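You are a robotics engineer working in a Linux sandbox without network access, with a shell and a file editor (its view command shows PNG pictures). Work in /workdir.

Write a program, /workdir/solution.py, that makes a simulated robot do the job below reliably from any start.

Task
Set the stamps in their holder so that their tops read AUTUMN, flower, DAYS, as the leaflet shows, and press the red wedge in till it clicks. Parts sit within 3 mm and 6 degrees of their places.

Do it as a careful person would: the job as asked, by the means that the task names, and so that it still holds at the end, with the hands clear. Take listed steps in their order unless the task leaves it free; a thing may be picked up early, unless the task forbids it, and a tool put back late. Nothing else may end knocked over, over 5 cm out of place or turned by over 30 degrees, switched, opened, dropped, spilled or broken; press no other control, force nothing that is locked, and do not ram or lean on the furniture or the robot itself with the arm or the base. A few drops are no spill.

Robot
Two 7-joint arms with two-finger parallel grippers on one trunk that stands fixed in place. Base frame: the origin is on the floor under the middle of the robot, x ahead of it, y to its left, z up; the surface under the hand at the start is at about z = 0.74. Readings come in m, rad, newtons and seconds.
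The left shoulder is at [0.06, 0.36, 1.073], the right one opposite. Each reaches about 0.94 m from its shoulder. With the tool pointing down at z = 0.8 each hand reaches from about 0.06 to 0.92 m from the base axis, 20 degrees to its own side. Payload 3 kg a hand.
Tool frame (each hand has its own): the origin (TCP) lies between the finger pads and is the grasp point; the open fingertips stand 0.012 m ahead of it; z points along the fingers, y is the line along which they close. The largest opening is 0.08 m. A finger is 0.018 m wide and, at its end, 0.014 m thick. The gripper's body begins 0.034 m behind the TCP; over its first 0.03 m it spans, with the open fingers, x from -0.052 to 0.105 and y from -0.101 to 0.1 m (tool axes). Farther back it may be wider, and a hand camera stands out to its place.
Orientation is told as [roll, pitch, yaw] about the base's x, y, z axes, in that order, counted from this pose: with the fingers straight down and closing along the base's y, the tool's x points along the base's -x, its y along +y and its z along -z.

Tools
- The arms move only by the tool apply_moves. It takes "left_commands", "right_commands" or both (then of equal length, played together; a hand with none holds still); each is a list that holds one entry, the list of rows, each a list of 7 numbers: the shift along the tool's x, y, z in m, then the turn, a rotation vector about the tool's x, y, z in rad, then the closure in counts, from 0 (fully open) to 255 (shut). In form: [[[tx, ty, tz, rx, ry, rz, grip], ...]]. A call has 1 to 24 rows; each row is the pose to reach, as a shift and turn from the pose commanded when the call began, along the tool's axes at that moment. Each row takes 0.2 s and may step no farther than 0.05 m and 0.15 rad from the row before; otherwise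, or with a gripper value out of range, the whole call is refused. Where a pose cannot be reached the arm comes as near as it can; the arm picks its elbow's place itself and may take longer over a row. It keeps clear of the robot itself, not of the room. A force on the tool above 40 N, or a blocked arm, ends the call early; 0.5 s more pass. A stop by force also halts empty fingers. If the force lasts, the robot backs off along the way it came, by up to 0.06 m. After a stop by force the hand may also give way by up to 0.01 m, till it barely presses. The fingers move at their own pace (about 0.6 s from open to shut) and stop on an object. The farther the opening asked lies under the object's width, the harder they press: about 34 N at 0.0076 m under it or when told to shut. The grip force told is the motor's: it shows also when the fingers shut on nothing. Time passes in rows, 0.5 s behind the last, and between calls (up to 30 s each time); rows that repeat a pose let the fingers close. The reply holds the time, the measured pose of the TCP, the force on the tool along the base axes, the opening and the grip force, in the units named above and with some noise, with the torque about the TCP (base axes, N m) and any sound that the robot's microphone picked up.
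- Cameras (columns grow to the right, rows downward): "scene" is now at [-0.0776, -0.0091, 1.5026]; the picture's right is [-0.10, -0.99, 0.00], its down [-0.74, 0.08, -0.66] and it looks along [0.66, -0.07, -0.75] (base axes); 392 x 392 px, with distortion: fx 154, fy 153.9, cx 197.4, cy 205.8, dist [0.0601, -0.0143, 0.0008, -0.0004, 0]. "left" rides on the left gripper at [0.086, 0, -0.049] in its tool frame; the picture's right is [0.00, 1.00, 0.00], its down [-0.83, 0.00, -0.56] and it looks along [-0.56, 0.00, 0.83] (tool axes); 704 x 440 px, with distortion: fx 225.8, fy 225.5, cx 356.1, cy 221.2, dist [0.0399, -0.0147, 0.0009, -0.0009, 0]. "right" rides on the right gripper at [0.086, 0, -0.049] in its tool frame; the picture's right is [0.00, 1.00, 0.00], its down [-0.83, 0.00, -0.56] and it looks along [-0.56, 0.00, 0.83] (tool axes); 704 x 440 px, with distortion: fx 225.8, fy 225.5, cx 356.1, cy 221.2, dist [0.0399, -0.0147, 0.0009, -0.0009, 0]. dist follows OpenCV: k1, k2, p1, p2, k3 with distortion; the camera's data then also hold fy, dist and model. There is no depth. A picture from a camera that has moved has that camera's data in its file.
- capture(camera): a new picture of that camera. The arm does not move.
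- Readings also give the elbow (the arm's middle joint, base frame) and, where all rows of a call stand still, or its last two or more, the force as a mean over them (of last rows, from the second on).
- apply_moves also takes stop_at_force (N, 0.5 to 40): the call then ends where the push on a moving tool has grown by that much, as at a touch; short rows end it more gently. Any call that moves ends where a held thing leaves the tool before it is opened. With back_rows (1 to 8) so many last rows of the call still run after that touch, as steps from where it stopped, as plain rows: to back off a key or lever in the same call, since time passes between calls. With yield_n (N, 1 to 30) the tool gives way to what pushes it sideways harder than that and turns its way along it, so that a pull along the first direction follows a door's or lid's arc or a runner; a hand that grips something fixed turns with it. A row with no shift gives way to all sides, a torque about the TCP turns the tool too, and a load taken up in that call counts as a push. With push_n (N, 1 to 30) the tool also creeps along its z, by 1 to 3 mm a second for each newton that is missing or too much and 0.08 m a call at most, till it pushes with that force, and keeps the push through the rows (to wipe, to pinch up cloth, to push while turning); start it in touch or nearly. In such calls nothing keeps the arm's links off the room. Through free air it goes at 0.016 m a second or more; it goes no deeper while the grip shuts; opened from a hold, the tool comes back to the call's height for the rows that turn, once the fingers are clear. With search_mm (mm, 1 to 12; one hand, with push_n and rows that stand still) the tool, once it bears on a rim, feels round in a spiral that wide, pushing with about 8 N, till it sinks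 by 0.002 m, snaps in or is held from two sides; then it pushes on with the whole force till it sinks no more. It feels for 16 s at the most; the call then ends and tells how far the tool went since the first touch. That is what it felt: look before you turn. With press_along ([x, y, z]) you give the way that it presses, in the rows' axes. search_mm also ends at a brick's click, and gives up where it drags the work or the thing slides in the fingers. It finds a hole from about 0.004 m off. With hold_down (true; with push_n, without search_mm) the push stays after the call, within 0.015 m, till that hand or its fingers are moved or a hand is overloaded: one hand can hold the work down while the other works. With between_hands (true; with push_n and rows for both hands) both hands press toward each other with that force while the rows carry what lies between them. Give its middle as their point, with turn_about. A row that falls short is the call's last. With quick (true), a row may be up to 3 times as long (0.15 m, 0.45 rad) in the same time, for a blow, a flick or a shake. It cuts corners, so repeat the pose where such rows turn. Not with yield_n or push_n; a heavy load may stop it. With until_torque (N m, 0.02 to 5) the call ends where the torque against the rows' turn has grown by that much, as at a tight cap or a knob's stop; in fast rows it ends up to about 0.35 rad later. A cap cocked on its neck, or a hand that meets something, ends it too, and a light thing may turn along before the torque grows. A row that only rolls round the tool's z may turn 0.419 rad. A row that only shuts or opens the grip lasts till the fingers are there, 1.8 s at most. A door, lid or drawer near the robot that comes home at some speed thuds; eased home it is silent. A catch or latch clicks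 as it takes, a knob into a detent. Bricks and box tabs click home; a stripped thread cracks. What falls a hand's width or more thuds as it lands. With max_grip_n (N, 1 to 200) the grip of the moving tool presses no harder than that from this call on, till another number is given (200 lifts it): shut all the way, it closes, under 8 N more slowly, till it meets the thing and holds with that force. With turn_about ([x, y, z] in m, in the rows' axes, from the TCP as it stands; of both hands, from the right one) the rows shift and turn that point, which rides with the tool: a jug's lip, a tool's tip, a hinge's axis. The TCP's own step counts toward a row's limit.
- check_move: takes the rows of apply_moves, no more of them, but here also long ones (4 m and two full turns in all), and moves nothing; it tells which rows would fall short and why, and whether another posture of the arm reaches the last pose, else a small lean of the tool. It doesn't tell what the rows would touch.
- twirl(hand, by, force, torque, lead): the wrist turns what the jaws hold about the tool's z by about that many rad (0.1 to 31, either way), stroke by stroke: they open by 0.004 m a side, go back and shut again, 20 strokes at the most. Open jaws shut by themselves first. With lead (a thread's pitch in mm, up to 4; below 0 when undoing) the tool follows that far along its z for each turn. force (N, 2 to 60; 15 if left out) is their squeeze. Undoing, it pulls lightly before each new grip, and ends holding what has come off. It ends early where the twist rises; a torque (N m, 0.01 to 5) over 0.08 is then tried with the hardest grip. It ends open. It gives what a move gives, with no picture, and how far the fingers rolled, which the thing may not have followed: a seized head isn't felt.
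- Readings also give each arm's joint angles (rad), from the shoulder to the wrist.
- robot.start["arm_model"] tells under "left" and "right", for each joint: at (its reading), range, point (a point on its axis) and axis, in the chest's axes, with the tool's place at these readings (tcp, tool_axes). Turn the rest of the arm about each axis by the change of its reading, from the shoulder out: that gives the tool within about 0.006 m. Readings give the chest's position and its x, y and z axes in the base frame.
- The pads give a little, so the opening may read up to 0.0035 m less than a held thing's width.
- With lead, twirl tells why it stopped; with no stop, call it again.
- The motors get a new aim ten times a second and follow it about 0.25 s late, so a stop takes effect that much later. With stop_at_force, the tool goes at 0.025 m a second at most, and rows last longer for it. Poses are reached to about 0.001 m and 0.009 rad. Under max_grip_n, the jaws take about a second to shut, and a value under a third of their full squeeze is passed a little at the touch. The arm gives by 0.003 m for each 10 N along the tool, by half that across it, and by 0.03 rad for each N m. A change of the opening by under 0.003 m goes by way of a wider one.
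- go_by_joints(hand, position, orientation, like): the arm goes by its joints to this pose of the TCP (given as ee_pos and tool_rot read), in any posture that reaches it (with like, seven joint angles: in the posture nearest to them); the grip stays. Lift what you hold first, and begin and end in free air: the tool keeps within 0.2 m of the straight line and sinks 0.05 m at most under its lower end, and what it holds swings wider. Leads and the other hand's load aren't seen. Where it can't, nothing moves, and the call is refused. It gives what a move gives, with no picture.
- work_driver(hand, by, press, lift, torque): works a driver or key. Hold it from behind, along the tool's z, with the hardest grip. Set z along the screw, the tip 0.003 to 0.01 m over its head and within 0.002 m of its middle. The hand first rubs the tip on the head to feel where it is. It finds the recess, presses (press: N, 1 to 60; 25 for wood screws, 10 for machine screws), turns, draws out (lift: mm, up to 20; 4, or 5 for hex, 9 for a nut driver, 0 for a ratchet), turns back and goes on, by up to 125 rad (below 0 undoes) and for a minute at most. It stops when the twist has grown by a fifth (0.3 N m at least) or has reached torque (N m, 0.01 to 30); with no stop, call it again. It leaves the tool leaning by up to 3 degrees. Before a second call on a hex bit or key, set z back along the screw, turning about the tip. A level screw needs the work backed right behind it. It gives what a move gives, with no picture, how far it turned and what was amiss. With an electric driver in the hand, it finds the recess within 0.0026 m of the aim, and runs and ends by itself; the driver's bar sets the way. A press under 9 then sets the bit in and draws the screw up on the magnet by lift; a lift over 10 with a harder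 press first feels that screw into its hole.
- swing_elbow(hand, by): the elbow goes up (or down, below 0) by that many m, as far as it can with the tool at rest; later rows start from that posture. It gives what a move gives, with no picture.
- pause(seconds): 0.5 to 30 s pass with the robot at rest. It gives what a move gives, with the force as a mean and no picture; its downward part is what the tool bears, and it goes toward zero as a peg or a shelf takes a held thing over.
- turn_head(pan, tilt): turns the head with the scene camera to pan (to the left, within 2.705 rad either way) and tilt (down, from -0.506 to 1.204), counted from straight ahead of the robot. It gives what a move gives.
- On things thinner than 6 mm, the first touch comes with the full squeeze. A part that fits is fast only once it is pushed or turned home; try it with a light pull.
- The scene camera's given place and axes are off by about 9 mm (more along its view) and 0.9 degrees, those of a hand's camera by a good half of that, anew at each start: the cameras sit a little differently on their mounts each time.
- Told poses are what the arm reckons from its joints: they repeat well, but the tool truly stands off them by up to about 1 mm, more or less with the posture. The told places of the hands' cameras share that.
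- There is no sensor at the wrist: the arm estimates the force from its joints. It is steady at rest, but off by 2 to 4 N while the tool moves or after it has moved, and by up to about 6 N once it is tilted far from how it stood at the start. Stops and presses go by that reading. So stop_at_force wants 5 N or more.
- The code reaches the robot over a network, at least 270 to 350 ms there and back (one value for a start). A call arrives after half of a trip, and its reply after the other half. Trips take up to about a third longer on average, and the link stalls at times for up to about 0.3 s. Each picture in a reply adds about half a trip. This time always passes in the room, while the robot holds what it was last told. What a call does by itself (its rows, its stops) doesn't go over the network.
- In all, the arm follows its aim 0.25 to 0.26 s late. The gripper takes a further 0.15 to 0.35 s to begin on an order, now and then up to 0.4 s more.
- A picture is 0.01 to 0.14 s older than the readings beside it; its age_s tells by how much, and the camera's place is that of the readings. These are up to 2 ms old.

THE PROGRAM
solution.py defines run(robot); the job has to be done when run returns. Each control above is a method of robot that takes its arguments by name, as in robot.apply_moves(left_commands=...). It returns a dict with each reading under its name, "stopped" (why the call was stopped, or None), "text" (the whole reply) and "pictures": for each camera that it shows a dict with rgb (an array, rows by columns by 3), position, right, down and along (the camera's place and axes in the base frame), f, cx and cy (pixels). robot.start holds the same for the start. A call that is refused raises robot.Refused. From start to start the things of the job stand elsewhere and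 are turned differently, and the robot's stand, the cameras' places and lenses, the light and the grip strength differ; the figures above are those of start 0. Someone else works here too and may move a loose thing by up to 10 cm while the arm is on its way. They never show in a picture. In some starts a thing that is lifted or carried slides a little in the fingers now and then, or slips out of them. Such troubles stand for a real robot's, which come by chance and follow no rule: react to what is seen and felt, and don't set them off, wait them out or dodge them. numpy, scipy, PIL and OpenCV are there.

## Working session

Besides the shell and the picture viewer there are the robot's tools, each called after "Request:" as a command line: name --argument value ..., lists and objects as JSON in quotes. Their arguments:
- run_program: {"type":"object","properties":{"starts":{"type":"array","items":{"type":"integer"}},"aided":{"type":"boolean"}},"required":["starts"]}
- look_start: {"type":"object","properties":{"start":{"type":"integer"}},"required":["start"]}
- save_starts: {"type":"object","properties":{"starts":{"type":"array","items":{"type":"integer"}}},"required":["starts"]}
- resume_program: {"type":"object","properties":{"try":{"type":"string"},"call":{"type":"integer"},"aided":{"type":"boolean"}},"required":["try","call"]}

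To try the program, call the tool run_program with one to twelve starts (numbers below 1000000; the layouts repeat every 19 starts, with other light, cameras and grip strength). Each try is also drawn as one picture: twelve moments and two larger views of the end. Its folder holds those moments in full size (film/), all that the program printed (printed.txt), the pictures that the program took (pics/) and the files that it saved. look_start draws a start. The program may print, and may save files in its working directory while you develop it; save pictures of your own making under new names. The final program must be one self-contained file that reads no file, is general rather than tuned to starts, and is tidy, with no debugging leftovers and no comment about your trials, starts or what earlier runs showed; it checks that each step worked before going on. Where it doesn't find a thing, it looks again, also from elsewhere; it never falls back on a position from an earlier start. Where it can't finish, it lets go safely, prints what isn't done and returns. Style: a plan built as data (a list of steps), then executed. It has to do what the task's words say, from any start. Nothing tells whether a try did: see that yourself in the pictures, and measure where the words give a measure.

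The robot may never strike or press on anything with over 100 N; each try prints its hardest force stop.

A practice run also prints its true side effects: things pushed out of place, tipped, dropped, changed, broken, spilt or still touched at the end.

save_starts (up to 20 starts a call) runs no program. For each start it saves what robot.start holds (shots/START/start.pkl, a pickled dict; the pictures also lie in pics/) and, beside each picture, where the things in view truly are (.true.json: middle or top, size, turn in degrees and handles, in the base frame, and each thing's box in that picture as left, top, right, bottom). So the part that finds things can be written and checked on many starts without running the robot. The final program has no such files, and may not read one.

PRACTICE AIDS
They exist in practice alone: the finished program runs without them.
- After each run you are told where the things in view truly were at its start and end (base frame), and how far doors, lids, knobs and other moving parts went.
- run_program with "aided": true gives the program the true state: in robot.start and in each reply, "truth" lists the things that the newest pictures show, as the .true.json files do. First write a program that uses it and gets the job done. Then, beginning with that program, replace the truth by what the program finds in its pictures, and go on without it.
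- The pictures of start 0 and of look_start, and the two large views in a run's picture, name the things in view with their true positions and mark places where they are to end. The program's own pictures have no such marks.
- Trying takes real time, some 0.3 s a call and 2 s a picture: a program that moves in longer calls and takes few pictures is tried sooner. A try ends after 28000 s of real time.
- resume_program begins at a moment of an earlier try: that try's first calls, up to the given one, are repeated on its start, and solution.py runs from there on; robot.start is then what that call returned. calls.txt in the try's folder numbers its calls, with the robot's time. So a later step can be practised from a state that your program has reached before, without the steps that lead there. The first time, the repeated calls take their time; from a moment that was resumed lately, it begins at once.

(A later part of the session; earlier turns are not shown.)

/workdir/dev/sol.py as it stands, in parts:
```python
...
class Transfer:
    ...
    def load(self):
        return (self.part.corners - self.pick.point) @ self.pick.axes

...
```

Request:
run_program --starts '[120,121,122,123,124,125,126,127,128,129]'

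```text
start 120: the program ran to its end; ended at 774 s after 435 calls; force stops 0; side effects: none; picture: runs/029_start120/film.png
truly, at the start (base frame, m): letter a stamp middle [0.614, 0.076, 0.776], turned -47.0 degrees; letter a stamp middle [0.547, 0.316, 0.776], turned 158.0 degrees; letter d stamp middle [0.801, -0.037, 0.776], turned -154.0 degrees; letter m stamp middle [0.537, 0.146, 0.776], turned 150.0 degrees; letter n stamp middle [0.552, 0.069, 0.776], turned 171.0 degrees; letter s stamp middle [0.46, 0.069, 0.749], turned -120.0 degrees; letter t stamp middle [0.524, -0.112, 0.776], turned -6.0 degrees; letter u stamp middle [0.759, -0.231, 0.776], turned -66.0 degrees; letter u stamp middle [0.826, 0.105, 0.776], turned 172.0 degrees; letter y stamp middle [0.815, -0.101, 0.776], turned 38.0 degrees; flower stamp middle [0.696, -0.21, 0.776], turned -143.0 degrees; locking wedge middle [0.634, -0.075, 0.776], turned 45.0 degrees; letter o stamp middle [0.58, 0.23, 0.776], turned -104.0 degrees; letter r stamp middle [0.69, -0.07, 0.776], turned -81.0 degrees; letter e stamp middle [0.635, 0.34, 0.776], turned -98.0 degrees; stamp project board middle [0.68, 0.08, 0.755], turned -90.0 degrees
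truly, at the end (base frame, m): letter a stamp middle [0.754, 0.178, 0.78], turned -90.0 degrees; letter a stamp middle [0.755, 0.033, 0.78], turned -90.0 degrees; letter d stamp middle [0.755, 0.052, 0.78], turned -90.0 degrees; letter m stamp middle [0.755, 0.106, 0.78], turned -90.0 degrees; letter n stamp middle [0.755, 0.088, 0.78], turned 90.0 degrees; letter s stamp middle [0.755, -0.003, 0.78], turned -90.0 degrees; letter t stamp middle [0.754, 0.142, 0.78], turned -90.0 degrees; letter u stamp middle [0.755, 0.124, 0.78], turned -90.0 degrees; letter u stamp middle [0.754, 0.16, 0.78], turned -90.0 degrees; letter y stamp middle [0.755, 0.015, 0.78], turned -90.0 degrees; flower stamp middle [0.755, 0.07, 0.78], turned 90.0 degrees; locking wedge middle [0.755, -0.02, 0.783], turned 90.0 degrees; letter e stamp middle [0.635, 0.34, 0.776], turned -98.0 degrees; letter o stamp middle [0.58, 0.23, 0.776], turned -104.0 degrees; cloth middle [0.674, 0.583, 0.746], its own corners [[0.536, 0.686, 0.743], [0.535, 0.478, 0.745], [0.825, 0.503, 0.741], [0.811, 0.642, 0.741]], 59% lying open
The stamps are set and the wedge has clicked.

start 121: the program ran to its end; ended at 737 s after 438 calls; force stops 0; side effects: none; picture: runs/029_start121/film.png
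truly, at the start (base frame, m): letter a stamp middle [0.714, 0.4, 0.776], turned 130.0 degrees; letter a stamp middle [0.473, 0.121, 0.749], turned 35.0 degrees; letter d stamp middle [0.736, 0.258, 0.776], turned 145.0 degrees; letter m stamp middle [0.797, 0.076, 0.776], turned -176.0 degrees; letter n stamp middle [0.597, 0.379, 0.776], turned 43.0 degrees; letter s stamp middle [0.684, 0.162, 0.776], turned 97.0 degrees; letter t stamp middle [0.486, -0.026, 0.758], turned -135.0 degrees; letter u stamp middle [0.567, 0.168, 0.776], turned 100.0 degrees; letter u stamp middle [0.609, 0.107, 0.776], turned 145.0 degrees; letter y stamp middle [0.653, 0.064, 0.776], turned 61.0 degrees; flower stamp middle [0.603, 0.153, 0.776], turned -170.0 degrees; locking wedge middle [0.557, -0.291, 0.746], turned -88.0 degrees; letter r stamp middle [0.69, -0.07, 0.776], turned -81.0 degrees; letter o stamp middle [0.58, 0.23, 0.776], turned -104.0 degrees; letter e stamp middle [0.635, 0.34, 0.776], turned -98.0 degrees; stamp project board middle [0.68, 0.08, 0.755], turned -90.0 degrees
truly, at the end (base frame, m): letter a stamp middle [0.754, 0.178, 0.78], turned -90.0 degrees; letter a stamp middle [0.755, 0.034, 0.78], turned -90.0 degrees; letter d stamp middle [0.755, 0.052, 0.78], turned -90.0 degrees; letter m stamp middle [0.754, 0.106, 0.78], turned -90.0 degrees; letter n stamp middle [0.754, 0.088, 0.78], turned 90.0 degrees; letter s stamp middle [0.754, -0.003, 0.78], turned -89.0 degrees; letter t stamp middle [0.754, 0.142, 0.78], turned -90.0 degrees; letter u stamp middle [0.754, 0.124, 0.78], turned -90.0 degrees; letter u stamp middle [0.755, 0.16, 0.78], turned -90.0 degrees; letter y stamp middle [0.755, 0.016, 0.78], turned -90.0 degrees; flower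 stamp middle [0.755, 0.07, 0.78], turned -90.0 degrees; locking wedge middle [0.754, -0.019, 0.783], turned 90.0 degrees; letter e stamp middle [0.635, 0.34, 0.776], turned -98.0 degrees; letter o stamp middle [0.58, 0.23, 0.776], turned -104.0 degrees; cloth middle [0.674, 0.583, 0.746], its own corners [[0.536, 0.686, 0.743], [0.535, 0.478, 0.745], [0.825, 0.503, 0.741], [0.811, 0.642, 0.741]], 59% lying open
The stamps are set and the wedge has clicked.

start 122: the program ran to its end; ended at 933 s after 505 calls; force stops 0; side effects: none; picture: runs/029_start122/film.png
truly, at the start (base frame, m): letter a stamp middle [0.784, 0.186, 0.776], turned 96.0 degrees; letter a stamp middle [0.637, 0.273, 0.776], turned -93.0 degrees; letter d stamp middle [0.624, -0.077, 0.776], turned 107.0 degrees; letter m stamp middle [0.539, 0.014, 0.776], turned 67.0 degrees; letter n stamp middle [0.559, -0.088, 0.776], turned 91.0 degrees; letter s stamp middle [0.8, -0.22, 0.776], turned 168.0 degrees; letter t stamp middle [0.573, -0.029, 0.776], turned -141.0 degrees; letter u stamp middle [0.69, -0.356, 0.776], turned 96.0 degrees; letter u stamp middle [0.583, -0.323, 0.776], turned -178.0 degrees; letter y stamp middle [0.768, -0.26, 0.776], turned 131.0 degrees; flower stamp middle [0.639, -0.343, 0.776], turned 49.0 degrees; locking wedge middle [0.824, -0.087, 0.776], turned 101.0 degrees; letter e stamp middle [0.635, 0.24, 0.776], turned -98.0 degrees; letter o stamp middle [0.58, 0.13, 0.776], turned -104.0 degrees; cloth middle [0.674, 0.483, 0.746], its own corners [[0.536, 0.586, 0.743], [0.535, 0.378, 0.745], [0.825, 0.403, 0.741], [0.811, 0.542, 0.741]], 59% lying open; letter r stamp middle [0.69, -0.17, 0.776], turned -81.0 degrees
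truly, at the end (base frame, m): letter a stamp middle [0.756, 0.078, 0.78], turned -90.0 degrees; letter a stamp middle [0.755, -0.066, 0.78], turned -90.0 degrees; letter d stamp middle [0.755, -0.048, 0.78], turned -90.0 degrees; letter m stamp middle [0.756, 0.006, 0.78], turned -90.0 degrees; letter n stamp middle [0.756, -0.012, 0.78], turned 90.0 degrees; letter s stamp middle [0.756, -0.102, 0.78], turned -90.0 degrees; letter t stamp middle [0.756, 0.042, 0.78], turned -90.0 degrees; letter u stamp middle [0.756, 0.024, 0.78], turned -90.0 degrees; letter u stamp middle [0.756, 0.06, 0.78], turned -90.0 degrees; letter y stamp middle [0.755, -0.084, 0.78], turned -90.0 degrees; flower stamp middle [0.756, -0.03, 0.78], turned 90.0 degrees; locking wedge middle [0.756, -0.119, 0.783], turned -90.0 degrees; cloth middle [0.674, 0.483, 0.746], its own corners [[0.536, 0.586, 0.743], [0.535, 0.378, 0.745], [0.825, 0.403, 0.741], [0.811, 0.542, 0.741]], 59% lying open; letter e stamp middle [0.635, 0.24, 0.776], turned -98.0 degrees
Trying again: stopped in row 11 (left hand): the held thing left the tool; the commanded pose is now the measured one
Trying again: stopped in row 17 (right hand): the held thing left the tool; the commanded pose is now the measured one
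The stamps are set and the wedge has clicked.

start 123: the program ran to its end; ended at 608 s after 362 calls; force stops 0; side effects: none; picture: runs/029_start123/film.png
truly, at the start (base frame, m): letter a stamp middle [0.53, 0.211, 0.776], turned 121.0 degrees; letter a stamp middle [0.77, 0.017, 0.776], turned 110.0 degrees; letter d stamp middle [0.562, 0.25, 0.776], turned 117.0 degrees; letter m stamp middle [0.599, -0.055, 0.776], turned 60.0 degrees; letter n stamp middle [0.613, 0.252, 0.776], turned 84.0 degrees; letter s stamp middle [0.593, -0.264, 0.776], turned -25.0 degrees; letter t stamp middle [0.793, -0.282, 0.776], turned 115.0 degrees; letter u stamp middle [0.469, -0.149, 0.776], turned -131.0 degrees; letter u stamp middle [0.696, -0.239, 0.776], turned -18.0 degrees; letter y stamp middle [0.564, -0.195, 0.776], turned -88.0 degrees; flower stamp middle [0.57, 0.037, 0.776], turned 139.0 degrees; locking wedge middle [0.538, -0.337, 0.776], turned 62.0 degrees; letter e stamp middle [0.585, 0.19, 0.776], turned -98.0 degrees; letter o stamp middle [0.53, 0.08, 0.776], turned -104.0 degrees; cloth middle [0.624, 0.433, 0.746], its own corners [[0.486, 0.535, 0.743], [0.485, 0.328, 0.745], [0.775, 0.353, 0.741], [0.762, 0.491, 0.741]], 59% lying open; stamp project board middle [0.63, -0.07, 0.755], turned -90.0 degrees
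truly, at the end (base frame, m): letter a stamp middle [0.705, -0.117, 0.78], turned -90.0 degrees; letter a stamp middle [0.704, 0.028, 0.78], turned -90.0 degrees; letter d stamp middle [0.705, -0.099, 0.78], turned -90.0 degrees; letter m stamp middle [0.705, -0.044, 0.78], turned -90.0 degrees; letter n stamp middle [0.705, -0.062, 0.78], turned 90.0 degrees; letter s stamp middle [0.704, -0.153, 0.78], turned -90.0 degrees; letter t stamp middle [0.705, -0.008, 0.78], turned -90.0 degrees; letter u stamp middle [0.704, -0.026, 0.78], turned -90.0 degrees; letter u stamp middle [0.704, 0.01, 0.78], turned -90.0 degrees; letter y stamp middle [0.705, -0.135, 0.78], turned -90.0 degrees; flower stamp middle [0.705, -0.081, 0.78], turned 90.0 degrees; locking wedge middle [0.705, -0.169, 0.783], turned 89.0 degrees; cloth middle [0.624, 0.433, 0.746], its own corners [[0.486, 0.535, 0.743], [0.485, 0.328, 0.745], [0.775, 0.353, 0.741], [0.762, 0.491, 0.741]], 59% lying open; letter e stamp middle [0.585, 0.19, 0.776], turned -98.0 degrees
The stamps are set and the wedge has clicked.

start 124: the program ran to its end; ended at 562 s after 326 calls; force stops 0; side effects: none; picture: runs/029_start124/film.png
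truly, at the start (base frame, m): letter a stamp middle [0.62, 0.104, 0.776], turned -33.0 degrees; letter a stamp middle [0.693, 0.195, 0.776], turned 68.0 degrees; letter d stamp middle [0.557, 0.029, 0.776], turned -52.0 degrees; letter m stamp middle [0.634, 0.233, 0.776], turned -122.0 degrees; letter n stamp middle [0.537, 0.085, 0.776], turned 128.0 degrees; letter s stamp middle [0.558, -0.183, 0.776], turned 50.0 degrees; letter t stamp middle [0.803, 0.149, 0.776], turned 17.0 degrees; letter u stamp middle [0.642, 0.317, 0.776], turned 84.0 degrees; letter u stamp middle [0.809, -0.148, 0.776], turned -13.0 degrees; letter y stamp middle [0.549, -0.088, 0.776], turned -169.0 degrees; flower stamp middle [0.487, -0.083, 0.749], turned -66.0 degrees; locking wedge middle [0.607, -0.152, 0.776], turned -143.0 degrees; letter o stamp middle [0.58, 0.28, 0.776], turned -104.0 degrees; letter e stamp middle [0.635, 0.39, 0.776], turned -98.0 degrees; letter r stamp middle [0.69, -0.02, 0.776], turned -81.0 degrees; stamp project board middle [0.68, 0.13, 0.755], turned -90.0 degrees
truly, at the end (base frame, m): letter a stamp middle [0.755, 0.084, 0.78], turned -90.0 degrees; letter a stamp middle [0.754, 0.228, 0.78], turned -90.0 degrees; letter d stamp middle [0.755, 0.102, 0.78], turned -90.0 degrees; letter m stamp middle [0.755, 0.156, 0.78], turned -90.0 degrees; letter n stamp middle [0.755, 0.138, 0.78], turned 90.0 degrees; letter s stamp middle [0.754, 0.048, 0.78], turned -90.0 degrees; letter t stamp middle [0.755, 0.192, 0.78], turned -90.0 degrees; letter u stamp middle [0.754, 0.21, 0.78], turned -90.0 degrees; letter u stamp middle [0.755, 0.174, 0.78], turned -90.0 degrees; letter y stamp middle [0.755, 0.066, 0.78], turned -90.0 degrees;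 flower stamp middle [0.755, 0.12, 0.78], turned 90.0 degrees; locking wedge middle [0.754, 0.031, 0.783], turned -88.0 degrees; letter e stamp middle [0.635, 0.39, 0.776], turned -98.0 degrees; letter o stamp middle [0.58, 0.28, 0.776], turned -104.0 degrees; cloth middle [0.674, 0.633, 0.746], its own corners [[0.536, 0.736, 0.743], [0.535, 0.528, 0.745], [0.825, 0.553, 0.741], [0.811, 0.692, 0.741]], 59% lying open
The stamps are set and the wedge has clicked.

start 125: the program ran to its end; ended at 671 s after 411 calls; force stops 0; side effects: none; picture: runs/029_start125/film.png
truly, at the start (base frame, m): letter a stamp middle [0.553, 0.328, 0.776], turned 113.0 degrees; letter a stamp middle [0.591, 0.298, 0.776], turned 171.0 degrees; letter d stamp middle [0.784, 0.239, 0.776], turned 157.0 degrees; letter m stamp middle [0.589, 0.16, 0.776], turned -103.0 degrees; letter n stamp middle [0.796, 0.131, 0.776], turned -168.0 degrees; letter s stamp middle [0.538, 0.093, 0.776], turned 57.0 degrees; letter t stamp middle [0.615, 0.122, 0.776], turned 66.0 degrees; letter u stamp middle [0.531, 0.049, 0.776], turned 3.0 degrees; letter u stamp middle [0.71, 0.147, 0.776], turned -40.0 degrees; letter y stamp middle [0.798, -0.074, 0.776], turned 172.0 degrees; flower stamp middle [0.783, -0.225, 0.776], turned 84.0 degrees; locking wedge middle [0.548, -0.077, 0.776], turned -163.0 degrees; letter r stamp middle [0.69, -0.07, 0.776], turned -81.0 degrees; letter o stamp middle [0.58, 0.23, 0.776], turned -104.0 degrees; letter e stamp middle [0.635, 0.34, 0.776], turned -98.0 degrees; stamp project board middle [0.68, 0.08, 0.755], turned -90.0 degrees
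truly, at the end (base frame, m): letter a stamp middle [0.755, 0.034, 0.78], turned -90.0 degrees; letter a stamp middle [0.754, 0.178, 0.78], turned -90.0 degrees; letter d stamp middle [0.755, 0.052, 0.78], turned -90.0 degrees; letter m stamp middle [0.755, 0.106, 0.78], turned -90.0 degrees; letter n stamp middle [0.755, 0.088, 0.78], turned 90.0 degrees; letter s stamp middle [0.754, -0.002, 0.78], turned -90.0 degrees; letter t stamp middle [0.754, 0.142, 0.78], turned -90.0 degrees; letter u stamp middle [0.755, 0.124, 0.78], turned -90.0 degrees; letter u stamp middle [0.754, 0.16, 0.78], turned -90.0 degrees; letter y stamp middle [0.754, 0.016, 0.78], turned -90.0 degrees; flower stamp middle [0.755, 0.07, 0.78], turned 90.0 degrees; locking wedge middle [0.755, -0.019, 0.783], turned -89.0 degrees; letter e stamp middle [0.635, 0.34, 0.776], turned -98.0 degrees; cloth middle [0.674, 0.583, 0.746], its own corners [[0.536, 0.686, 0.743], [0.535, 0.478, 0.745], [0.825, 0.503, 0.741], [0.811, 0.642, 0.741]], 59% lying open; letter o stamp middle [0.58, 0.23, 0.776], turned -104.0 degrees
Trying again: stopped in row 14 (left hand): the held thing left the tool; the commanded pose is now the measured one
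The stamps are set and the wedge has clicked.

start 126: the program ran to its end; ended at 553 s after 324 calls; force stops 0; side effects: none; picture: runs/029_start126/film.png
truly, at the start (base frame, m): letter a stamp middle [0.549, 0.291, 0.776], turned -43.0 degrees; letter a stamp middle [0.656, 0.41, 0.776], turned 33.0 degrees; letter d stamp middle [0.758, 0.05, 0.776], turned 79.0 degrees; letter m stamp middle [0.601, 0.048, 0.776], turned 21.0 degrees; letter n stamp middle [0.482, 0.188, 0.776], turned -68.0 degrees; letter s stamp middle [0.787, 0.092, 0.776], turned -123.0 degrees; letter t stamp middle [0.541, 0.088, 0.776], turned 17.0 degrees; letter u stamp middle [0.661, -0.19, 0.776], turned -138.0 degrees; letter u stamp middle [0.647, -0.011, 0.776], turned -90.0 degrees; letter y stamp middle [0.518, -0.169, 0.776], turned 5.0 degrees; flower stamp middle [0.65, 0.171, 0.776], turned 71.0 degrees; locking wedge middle [0.573, -0.036, 0.776], turned 119.0 degrees; letter o stamp middle [0.53, 0.23, 0.776], turned -104.0 degrees; letter r stamp middle [0.64, -0.07, 0.776], turned -81.0 degrees; letter e stamp middle [0.585, 0.34, 0.776], turned -98.0 degrees; stamp holder middle [0.705, 0.08, 0.768], turned -90.0 degrees
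truly, at the end (base frame, m): letter a stamp middle [0.706, 0.178, 0.78], turned -90.0 degrees; letter a stamp middle [0.705, 0.034, 0.78], turned -90.0 degrees; letter d stamp middle [0.705, 0.052, 0.78], turned -90.0 degrees; letter m stamp middle [0.706, 0.106, 0.78], turned -90.0 degrees; letter n stamp middle [0.706, 0.088, 0.78], turned -90.0 degrees; letter s stamp middle [0.706, -0.003, 0.78], turned -90.0 degrees; letter t stamp middle [0.706, 0.142, 0.78], turned -90.0 degrees; letter u stamp middle [0.706, 0.124, 0.78], turned -90.0 degrees; letter u stamp middle [0.706, 0.16, 0.78], turned -90.0 degrees; letter y stamp middle [0.705, 0.015, 0.78], turned -90.0 degrees; flower stamp middle [0.705, 0.07, 0.78], turned 90.0 degrees; locking wedge middle [0.706, -0.019, 0.783], turned 90.0 degrees; letter e stamp middle [0.585, 0.34, 0.776], turned -98.0 degrees; cloth middle [0.624, 0.583, 0.746], its own corners [[0.486, 0.685, 0.743], [0.485, 0.478, 0.745], [0.775, 0.503, 0.741], [0.761, 0.642, 0.741]], 59% lying open; letter o stamp middle [0.53, 0.23, 0.776], turned -104.0 degrees
The stamps are set and the wedge has clicked.

start 127: the program ran to its end; ended at 529 s after 317 calls; force stops 0; side effects: none; picture: runs/029_start127/film.png
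truly, at the start (base frame, m): letter a stamp middle [0.57, 0.192, 0.776], turned -11.0 degrees; letter a stamp middle [0.524, 0.271, 0.776], turned -26.0 degrees; letter d stamp middle [0.699, 0.317, 0.776], turned -148.0 degrees; letter m stamp middle [0.759, 0.054, 0.776], turned -59.0 degrees; letter n stamp middle [0.705, 0.389, 0.776], turned 78.0 degrees; letter s stamp middle [0.508, 0.04, 0.776], turned -141.0 degrees; letter t stamp middle [0.647, -0.138, 0.776], turned 99.0 degrees; letter u stamp middle [0.51, -0.172, 0.776], turned -95.0 degrees; letter u stamp middle [0.628, 0.143, 0.776], turned -4.0 degrees; letter y stamp middle [0.54, -0.221, 0.776], turned -93.0 degrees; flower stamp middle [0.643, -0.023, 0.776], turned -99.0 degrees; locking wedge middle [0.622, 0.035, 0.776], turned 29.0 degrees; letter o stamp middle [0.53, 0.23, 0.776], turned -104.0 degrees; letter e stamp middle [0.585, 0.34, 0.776], turned -98.0 degrees; stamp project board middle [0.63, 0.08, 0.755], turned -90.0 degrees; stamp holder middle [0.705, 0.08, 0.768], turned -90.0 degrees
truly, at the end (base frame, m): letter a stamp middle [0.704, 0.178, 0.78], turned -90.0 degrees; letter a stamp middle [0.704, 0.033, 0.78], turned -90.0 degrees; letter d stamp middle [0.705, 0.051, 0.78], turned -90.0 degrees; letter m stamp middle [0.704, 0.106, 0.78], turned -90.0 degrees; letter n stamp middle [0.705, 0.088, 0.78], turned 90.0 degrees; letter s stamp middle [0.704, -0.003, 0.78], turned -90.0 degrees; letter t stamp middle [0.705, 0.142, 0.78], turned -90.0 degrees; letter u stamp middle [0.705, 0.124, 0.78], turned -90.0 degrees; letter u stamp middle [0.705, 0.16, 0.78], turned -90.0 degrees; letter y stamp middle [0.705, 0.015, 0.78], turned -90.0 degrees; flower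 stamp middle [0.705, 0.07, 0.78], turned -90.0 degrees; locking wedge middle [0.704, -0.019, 0.783], turned -90.0 degrees; letter e stamp middle [0.585, 0.34, 0.776], turned -98.0 degrees; cloth middle [0.624, 0.583, 0.746], its own corners [[0.486, 0.685, 0.743], [0.485, 0.478, 0.745], [0.775, 0.503, 0.741], [0.761, 0.642, 0.741]], 59% lying open; letter o stamp middle [0.53, 0.23, 0.776], turned -104.0 degrees
The stamps are set and the wedge has clicked.

start 128: the program ran to its end; ended at 675 s after 389 calls; force stops 0; side effects: none; picture: runs/029_start128/film.png
truly, at the start (base frame, m): letter a stamp middle [0.596, 0.468, 0.776], turned -109.0 degrees; letter a stamp middle [0.48, 0.297, 0.776], turned -128.0 degrees; letter d stamp middle [0.633, 0.212, 0.776], turned -14.0 degrees; letter m stamp middle [0.631, 0.161, 0.776], turned 67.0 degrees; letter n stamp middle [0.479, 0.009, 0.776], turned -76.0 degrees; letter s stamp middle [0.663, -0.21, 0.776], turned -13.0 degrees; letter t stamp middle [0.607, 0.026, 0.776], turned 155.0 degrees; letter u stamp middle [0.773, 0.029, 0.776], turned 57.0 degrees; letter u stamp middle [0.486, -0.144, 0.776], turned 122.0 degrees; letter y stamp middle [0.415, 0.07, 0.751], turned -114.0 degrees; flower stamp middle [0.438, 0.172, 0.749], turned 132.0 degrees; locking wedge middle [0.555, 0.119, 0.776], turned 169.0 degrees; letter e stamp middle [0.585, 0.39, 0.776], turned -98.0 degrees; letter o stamp middle [0.53, 0.28, 0.776], turned -104.0 degrees; letter r stamp middle [0.64, -0.02, 0.776], turned -81.0 degrees; stamp holder middle [0.705, 0.13, 0.768], turned -90.0 degrees
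truly, at the end (base frame, m): letter a stamp middle [0.705, 0.082, 0.78], turned -90.0 degrees; letter a stamp middle [0.704, 0.228, 0.78], turned -90.0 degrees; letter d stamp middle [0.705, 0.1, 0.78], turned -90.0 degrees; letter m stamp middle [0.705, 0.155, 0.78], turned -90.0 degrees; letter n stamp middle [0.705, 0.137, 0.78], turned -90.0 degrees; letter s stamp middle [0.705, 0.046, 0.78], turned -90.0 degrees; letter t stamp middle [0.705, 0.191, 0.78], turned -90.0 degrees; letter u stamp middle [0.704, 0.21, 0.78], turned -90.0 degrees; letter u stamp middle [0.705, 0.173, 0.78], turned -90.0 degrees; letter y stamp middle [0.705, 0.064, 0.78], turned -90.0 degrees; flower stamp middle [0.705, 0.119, 0.78], turned 90.0 degrees; locking wedge middle [0.705, 0.03, 0.783], turned -90.0 degrees; letter o stamp middle [0.53, 0.28, 0.776], turned -104.0 degrees
The stamps are set and the wedge has clicked.

start 129: the program ran to its end; ended at 533 s after 293 calls; force stops 0; side effects: none; picture: runs/029_start129/film.png
truly, at the start (base frame, m): letter a stamp middle [0.587, 0.128, 0.776], turned -13.0 degrees; letter a stamp middle [0.521, 0.068, 0.776], turned 34.0 degrees; letter d stamp middle [0.61, -0.053, 0.776], turned -101.0 degrees; letter m stamp middle [0.711, 0.138, 0.776], turned -121.0 degrees; letter n stamp middle [0.557, -0.128, 0.776], turned 60.0 degrees; letter s stamp middle [0.528, -0.076, 0.776], turned -11.0 degrees; letter t stamp middle [0.443, -0.029, 0.758], turned -27.0 degrees; letter u stamp middle [0.667, 0.149, 0.776], turned -20.0 degrees; letter u stamp middle [0.522, -0.252, 0.776], turned 93.0 degrees; letter y stamp middle [0.509, 0.026, 0.776], turned -132.0 degrees; flower stamp middle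 [0.544, -0.349, 0.776], turned 64.0 degrees; locking wedge middle [0.622, 0.068, 0.776], turned -27.0 degrees; letter r stamp middle [0.64, -0.17, 0.776], turned -81.0 degrees; letter e stamp middle [0.585, 0.24, 0.776], turned -98.0 degrees; stamp holder middle [0.705, -0.02, 0.768], turned -90.0 degrees; stamp project board middle [0.63, -0.02, 0.755], turned -90.0 degrees
truly, at the end (base frame, m): letter a stamp middle [0.705, 0.077, 0.78], turned -90.0 degrees; letter a stamp middle [0.704, -0.068, 0.78], turned -90.0 degrees; letter d stamp middle [0.705, -0.049, 0.78], turned -90.0 degrees; letter m stamp middle [0.705, 0.005, 0.78], turned -90.0 degrees; letter n stamp middle [0.704, -0.013, 0.78], turned 90.0 degrees; letter s stamp middle [0.705, -0.104, 0.78], turned -90.0 degrees; letter t stamp middle [0.705, 0.041, 0.78], turned -90.0 degrees; letter u stamp middle [0.705, 0.059, 0.78], turned -90.0 degrees; letter u stamp middle [0.705, 0.023, 0.78], turned -90.0 degrees; letter y stamp middle [0.704, -0.086, 0.78], turned -90.0 degrees; flower stamp middle [0.704, -0.031, 0.78], turned 90.0 degrees; locking wedge middle [0.704, -0.12, 0.783], turned -90.0 degrees; cloth middle [0.624, 0.483, 0.746], its own corners [[0.486, 0.585, 0.743], [0.485, 0.378, 0.745], [0.775, 0.403, 0.741], [0.762, 0.541, 0.741]], 59% lying open; letter e stamp middle [0.585, 0.24, 0.776], turned -98.0 degrees
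The stamps are set and the wedge has clicked.
```

View /workdir/start0/pics/000_right.png

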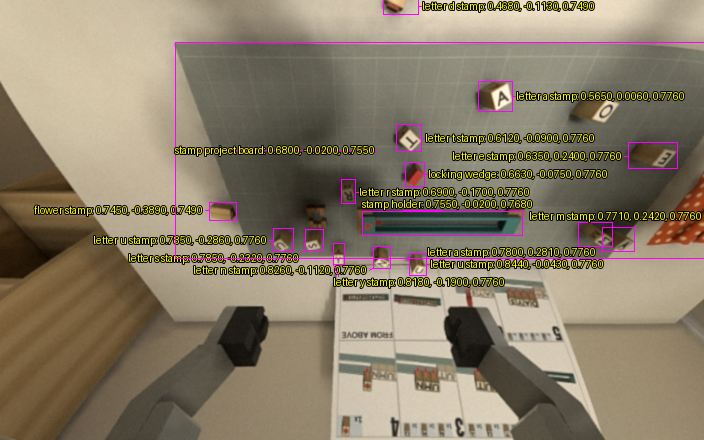

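```bash
cd /workdir && ls start0 start0/pics && python3 -c "
import json;d=json.load(open('start0/pics/000_right.json'));print({k:(v if len(str(v))<80 else str(v)[:200]) for k,v in d.items()})"; ls dev/*leaf* 2>/dev/null
```

```text
start0:
pics

start0/pics:
000_left.json
000_left.png
000_right.json
000_right.png
000_scene.json
000_scene.png
{'position': [0.5406, -0.1574, 1.0878], 'right': [-0.0004, 1.0, -0.0003], 'down': [0.8268, 0.0006, 0.5625], 'along': [0.5625, -0.0, -0.8268], 'f': 225.8, 'cx': 356.1, 'cy': 221.2, 'fy': 225.5, 'dist': [0.0399, -0.0147, 0.0009, -0.0009, 0], 'model': 'radial', 'age_s': 0.02}
```

```bash
cd /workdir && cmp solution.py dev/final_v3.py && echo same && wc -l solution.py src/* && ls dev | head -80
```

```text
same
  1736 solution.py
   308 src/a_head.py
   429 src/b_vision.py
   229 src/c_arm.py
   308 src/d_plan.py
   462 src/e_job.py
  3472 total
W.pkl
base.py
base2.py
cals.pkl
cock.py
collect.py
crop.py
det.pkl
drops.py
ed.py
final_v1.py
final_v2.py
final_v3.py
l.sh
m.sh
mean.pkl
mk.py
mont.py
mp.py
rp.py
s.sh
sol.py
sol_old.py
src_v1
src_v2
src_v3
t1.py
t2.py
t3.py
t4.py
t5.py
t6.py
t7.py
t8.py
t9.py
truths.py
u1.py
u2.py
u3.py
u4.py
u5.py
u6.py
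u7.py
u8.py
vis0.py
vis1.py
w1.py
w2.py
w3.py
w4.py
w5.py
w6.py
w7.py
w8.py
w9.py
wrap.py
x1.py
x2.py
y1.py
y2.py
y3.py
y4.py
y5.py
y6.py
z0.py
z1.py
z2.py
z3.py
z4.py
z5.py
z6.py
z7.py
z8.py
zz1.png
zz1.py
zz2.png
zz2.py
zz3.py
zz4.py
zz5.py
```

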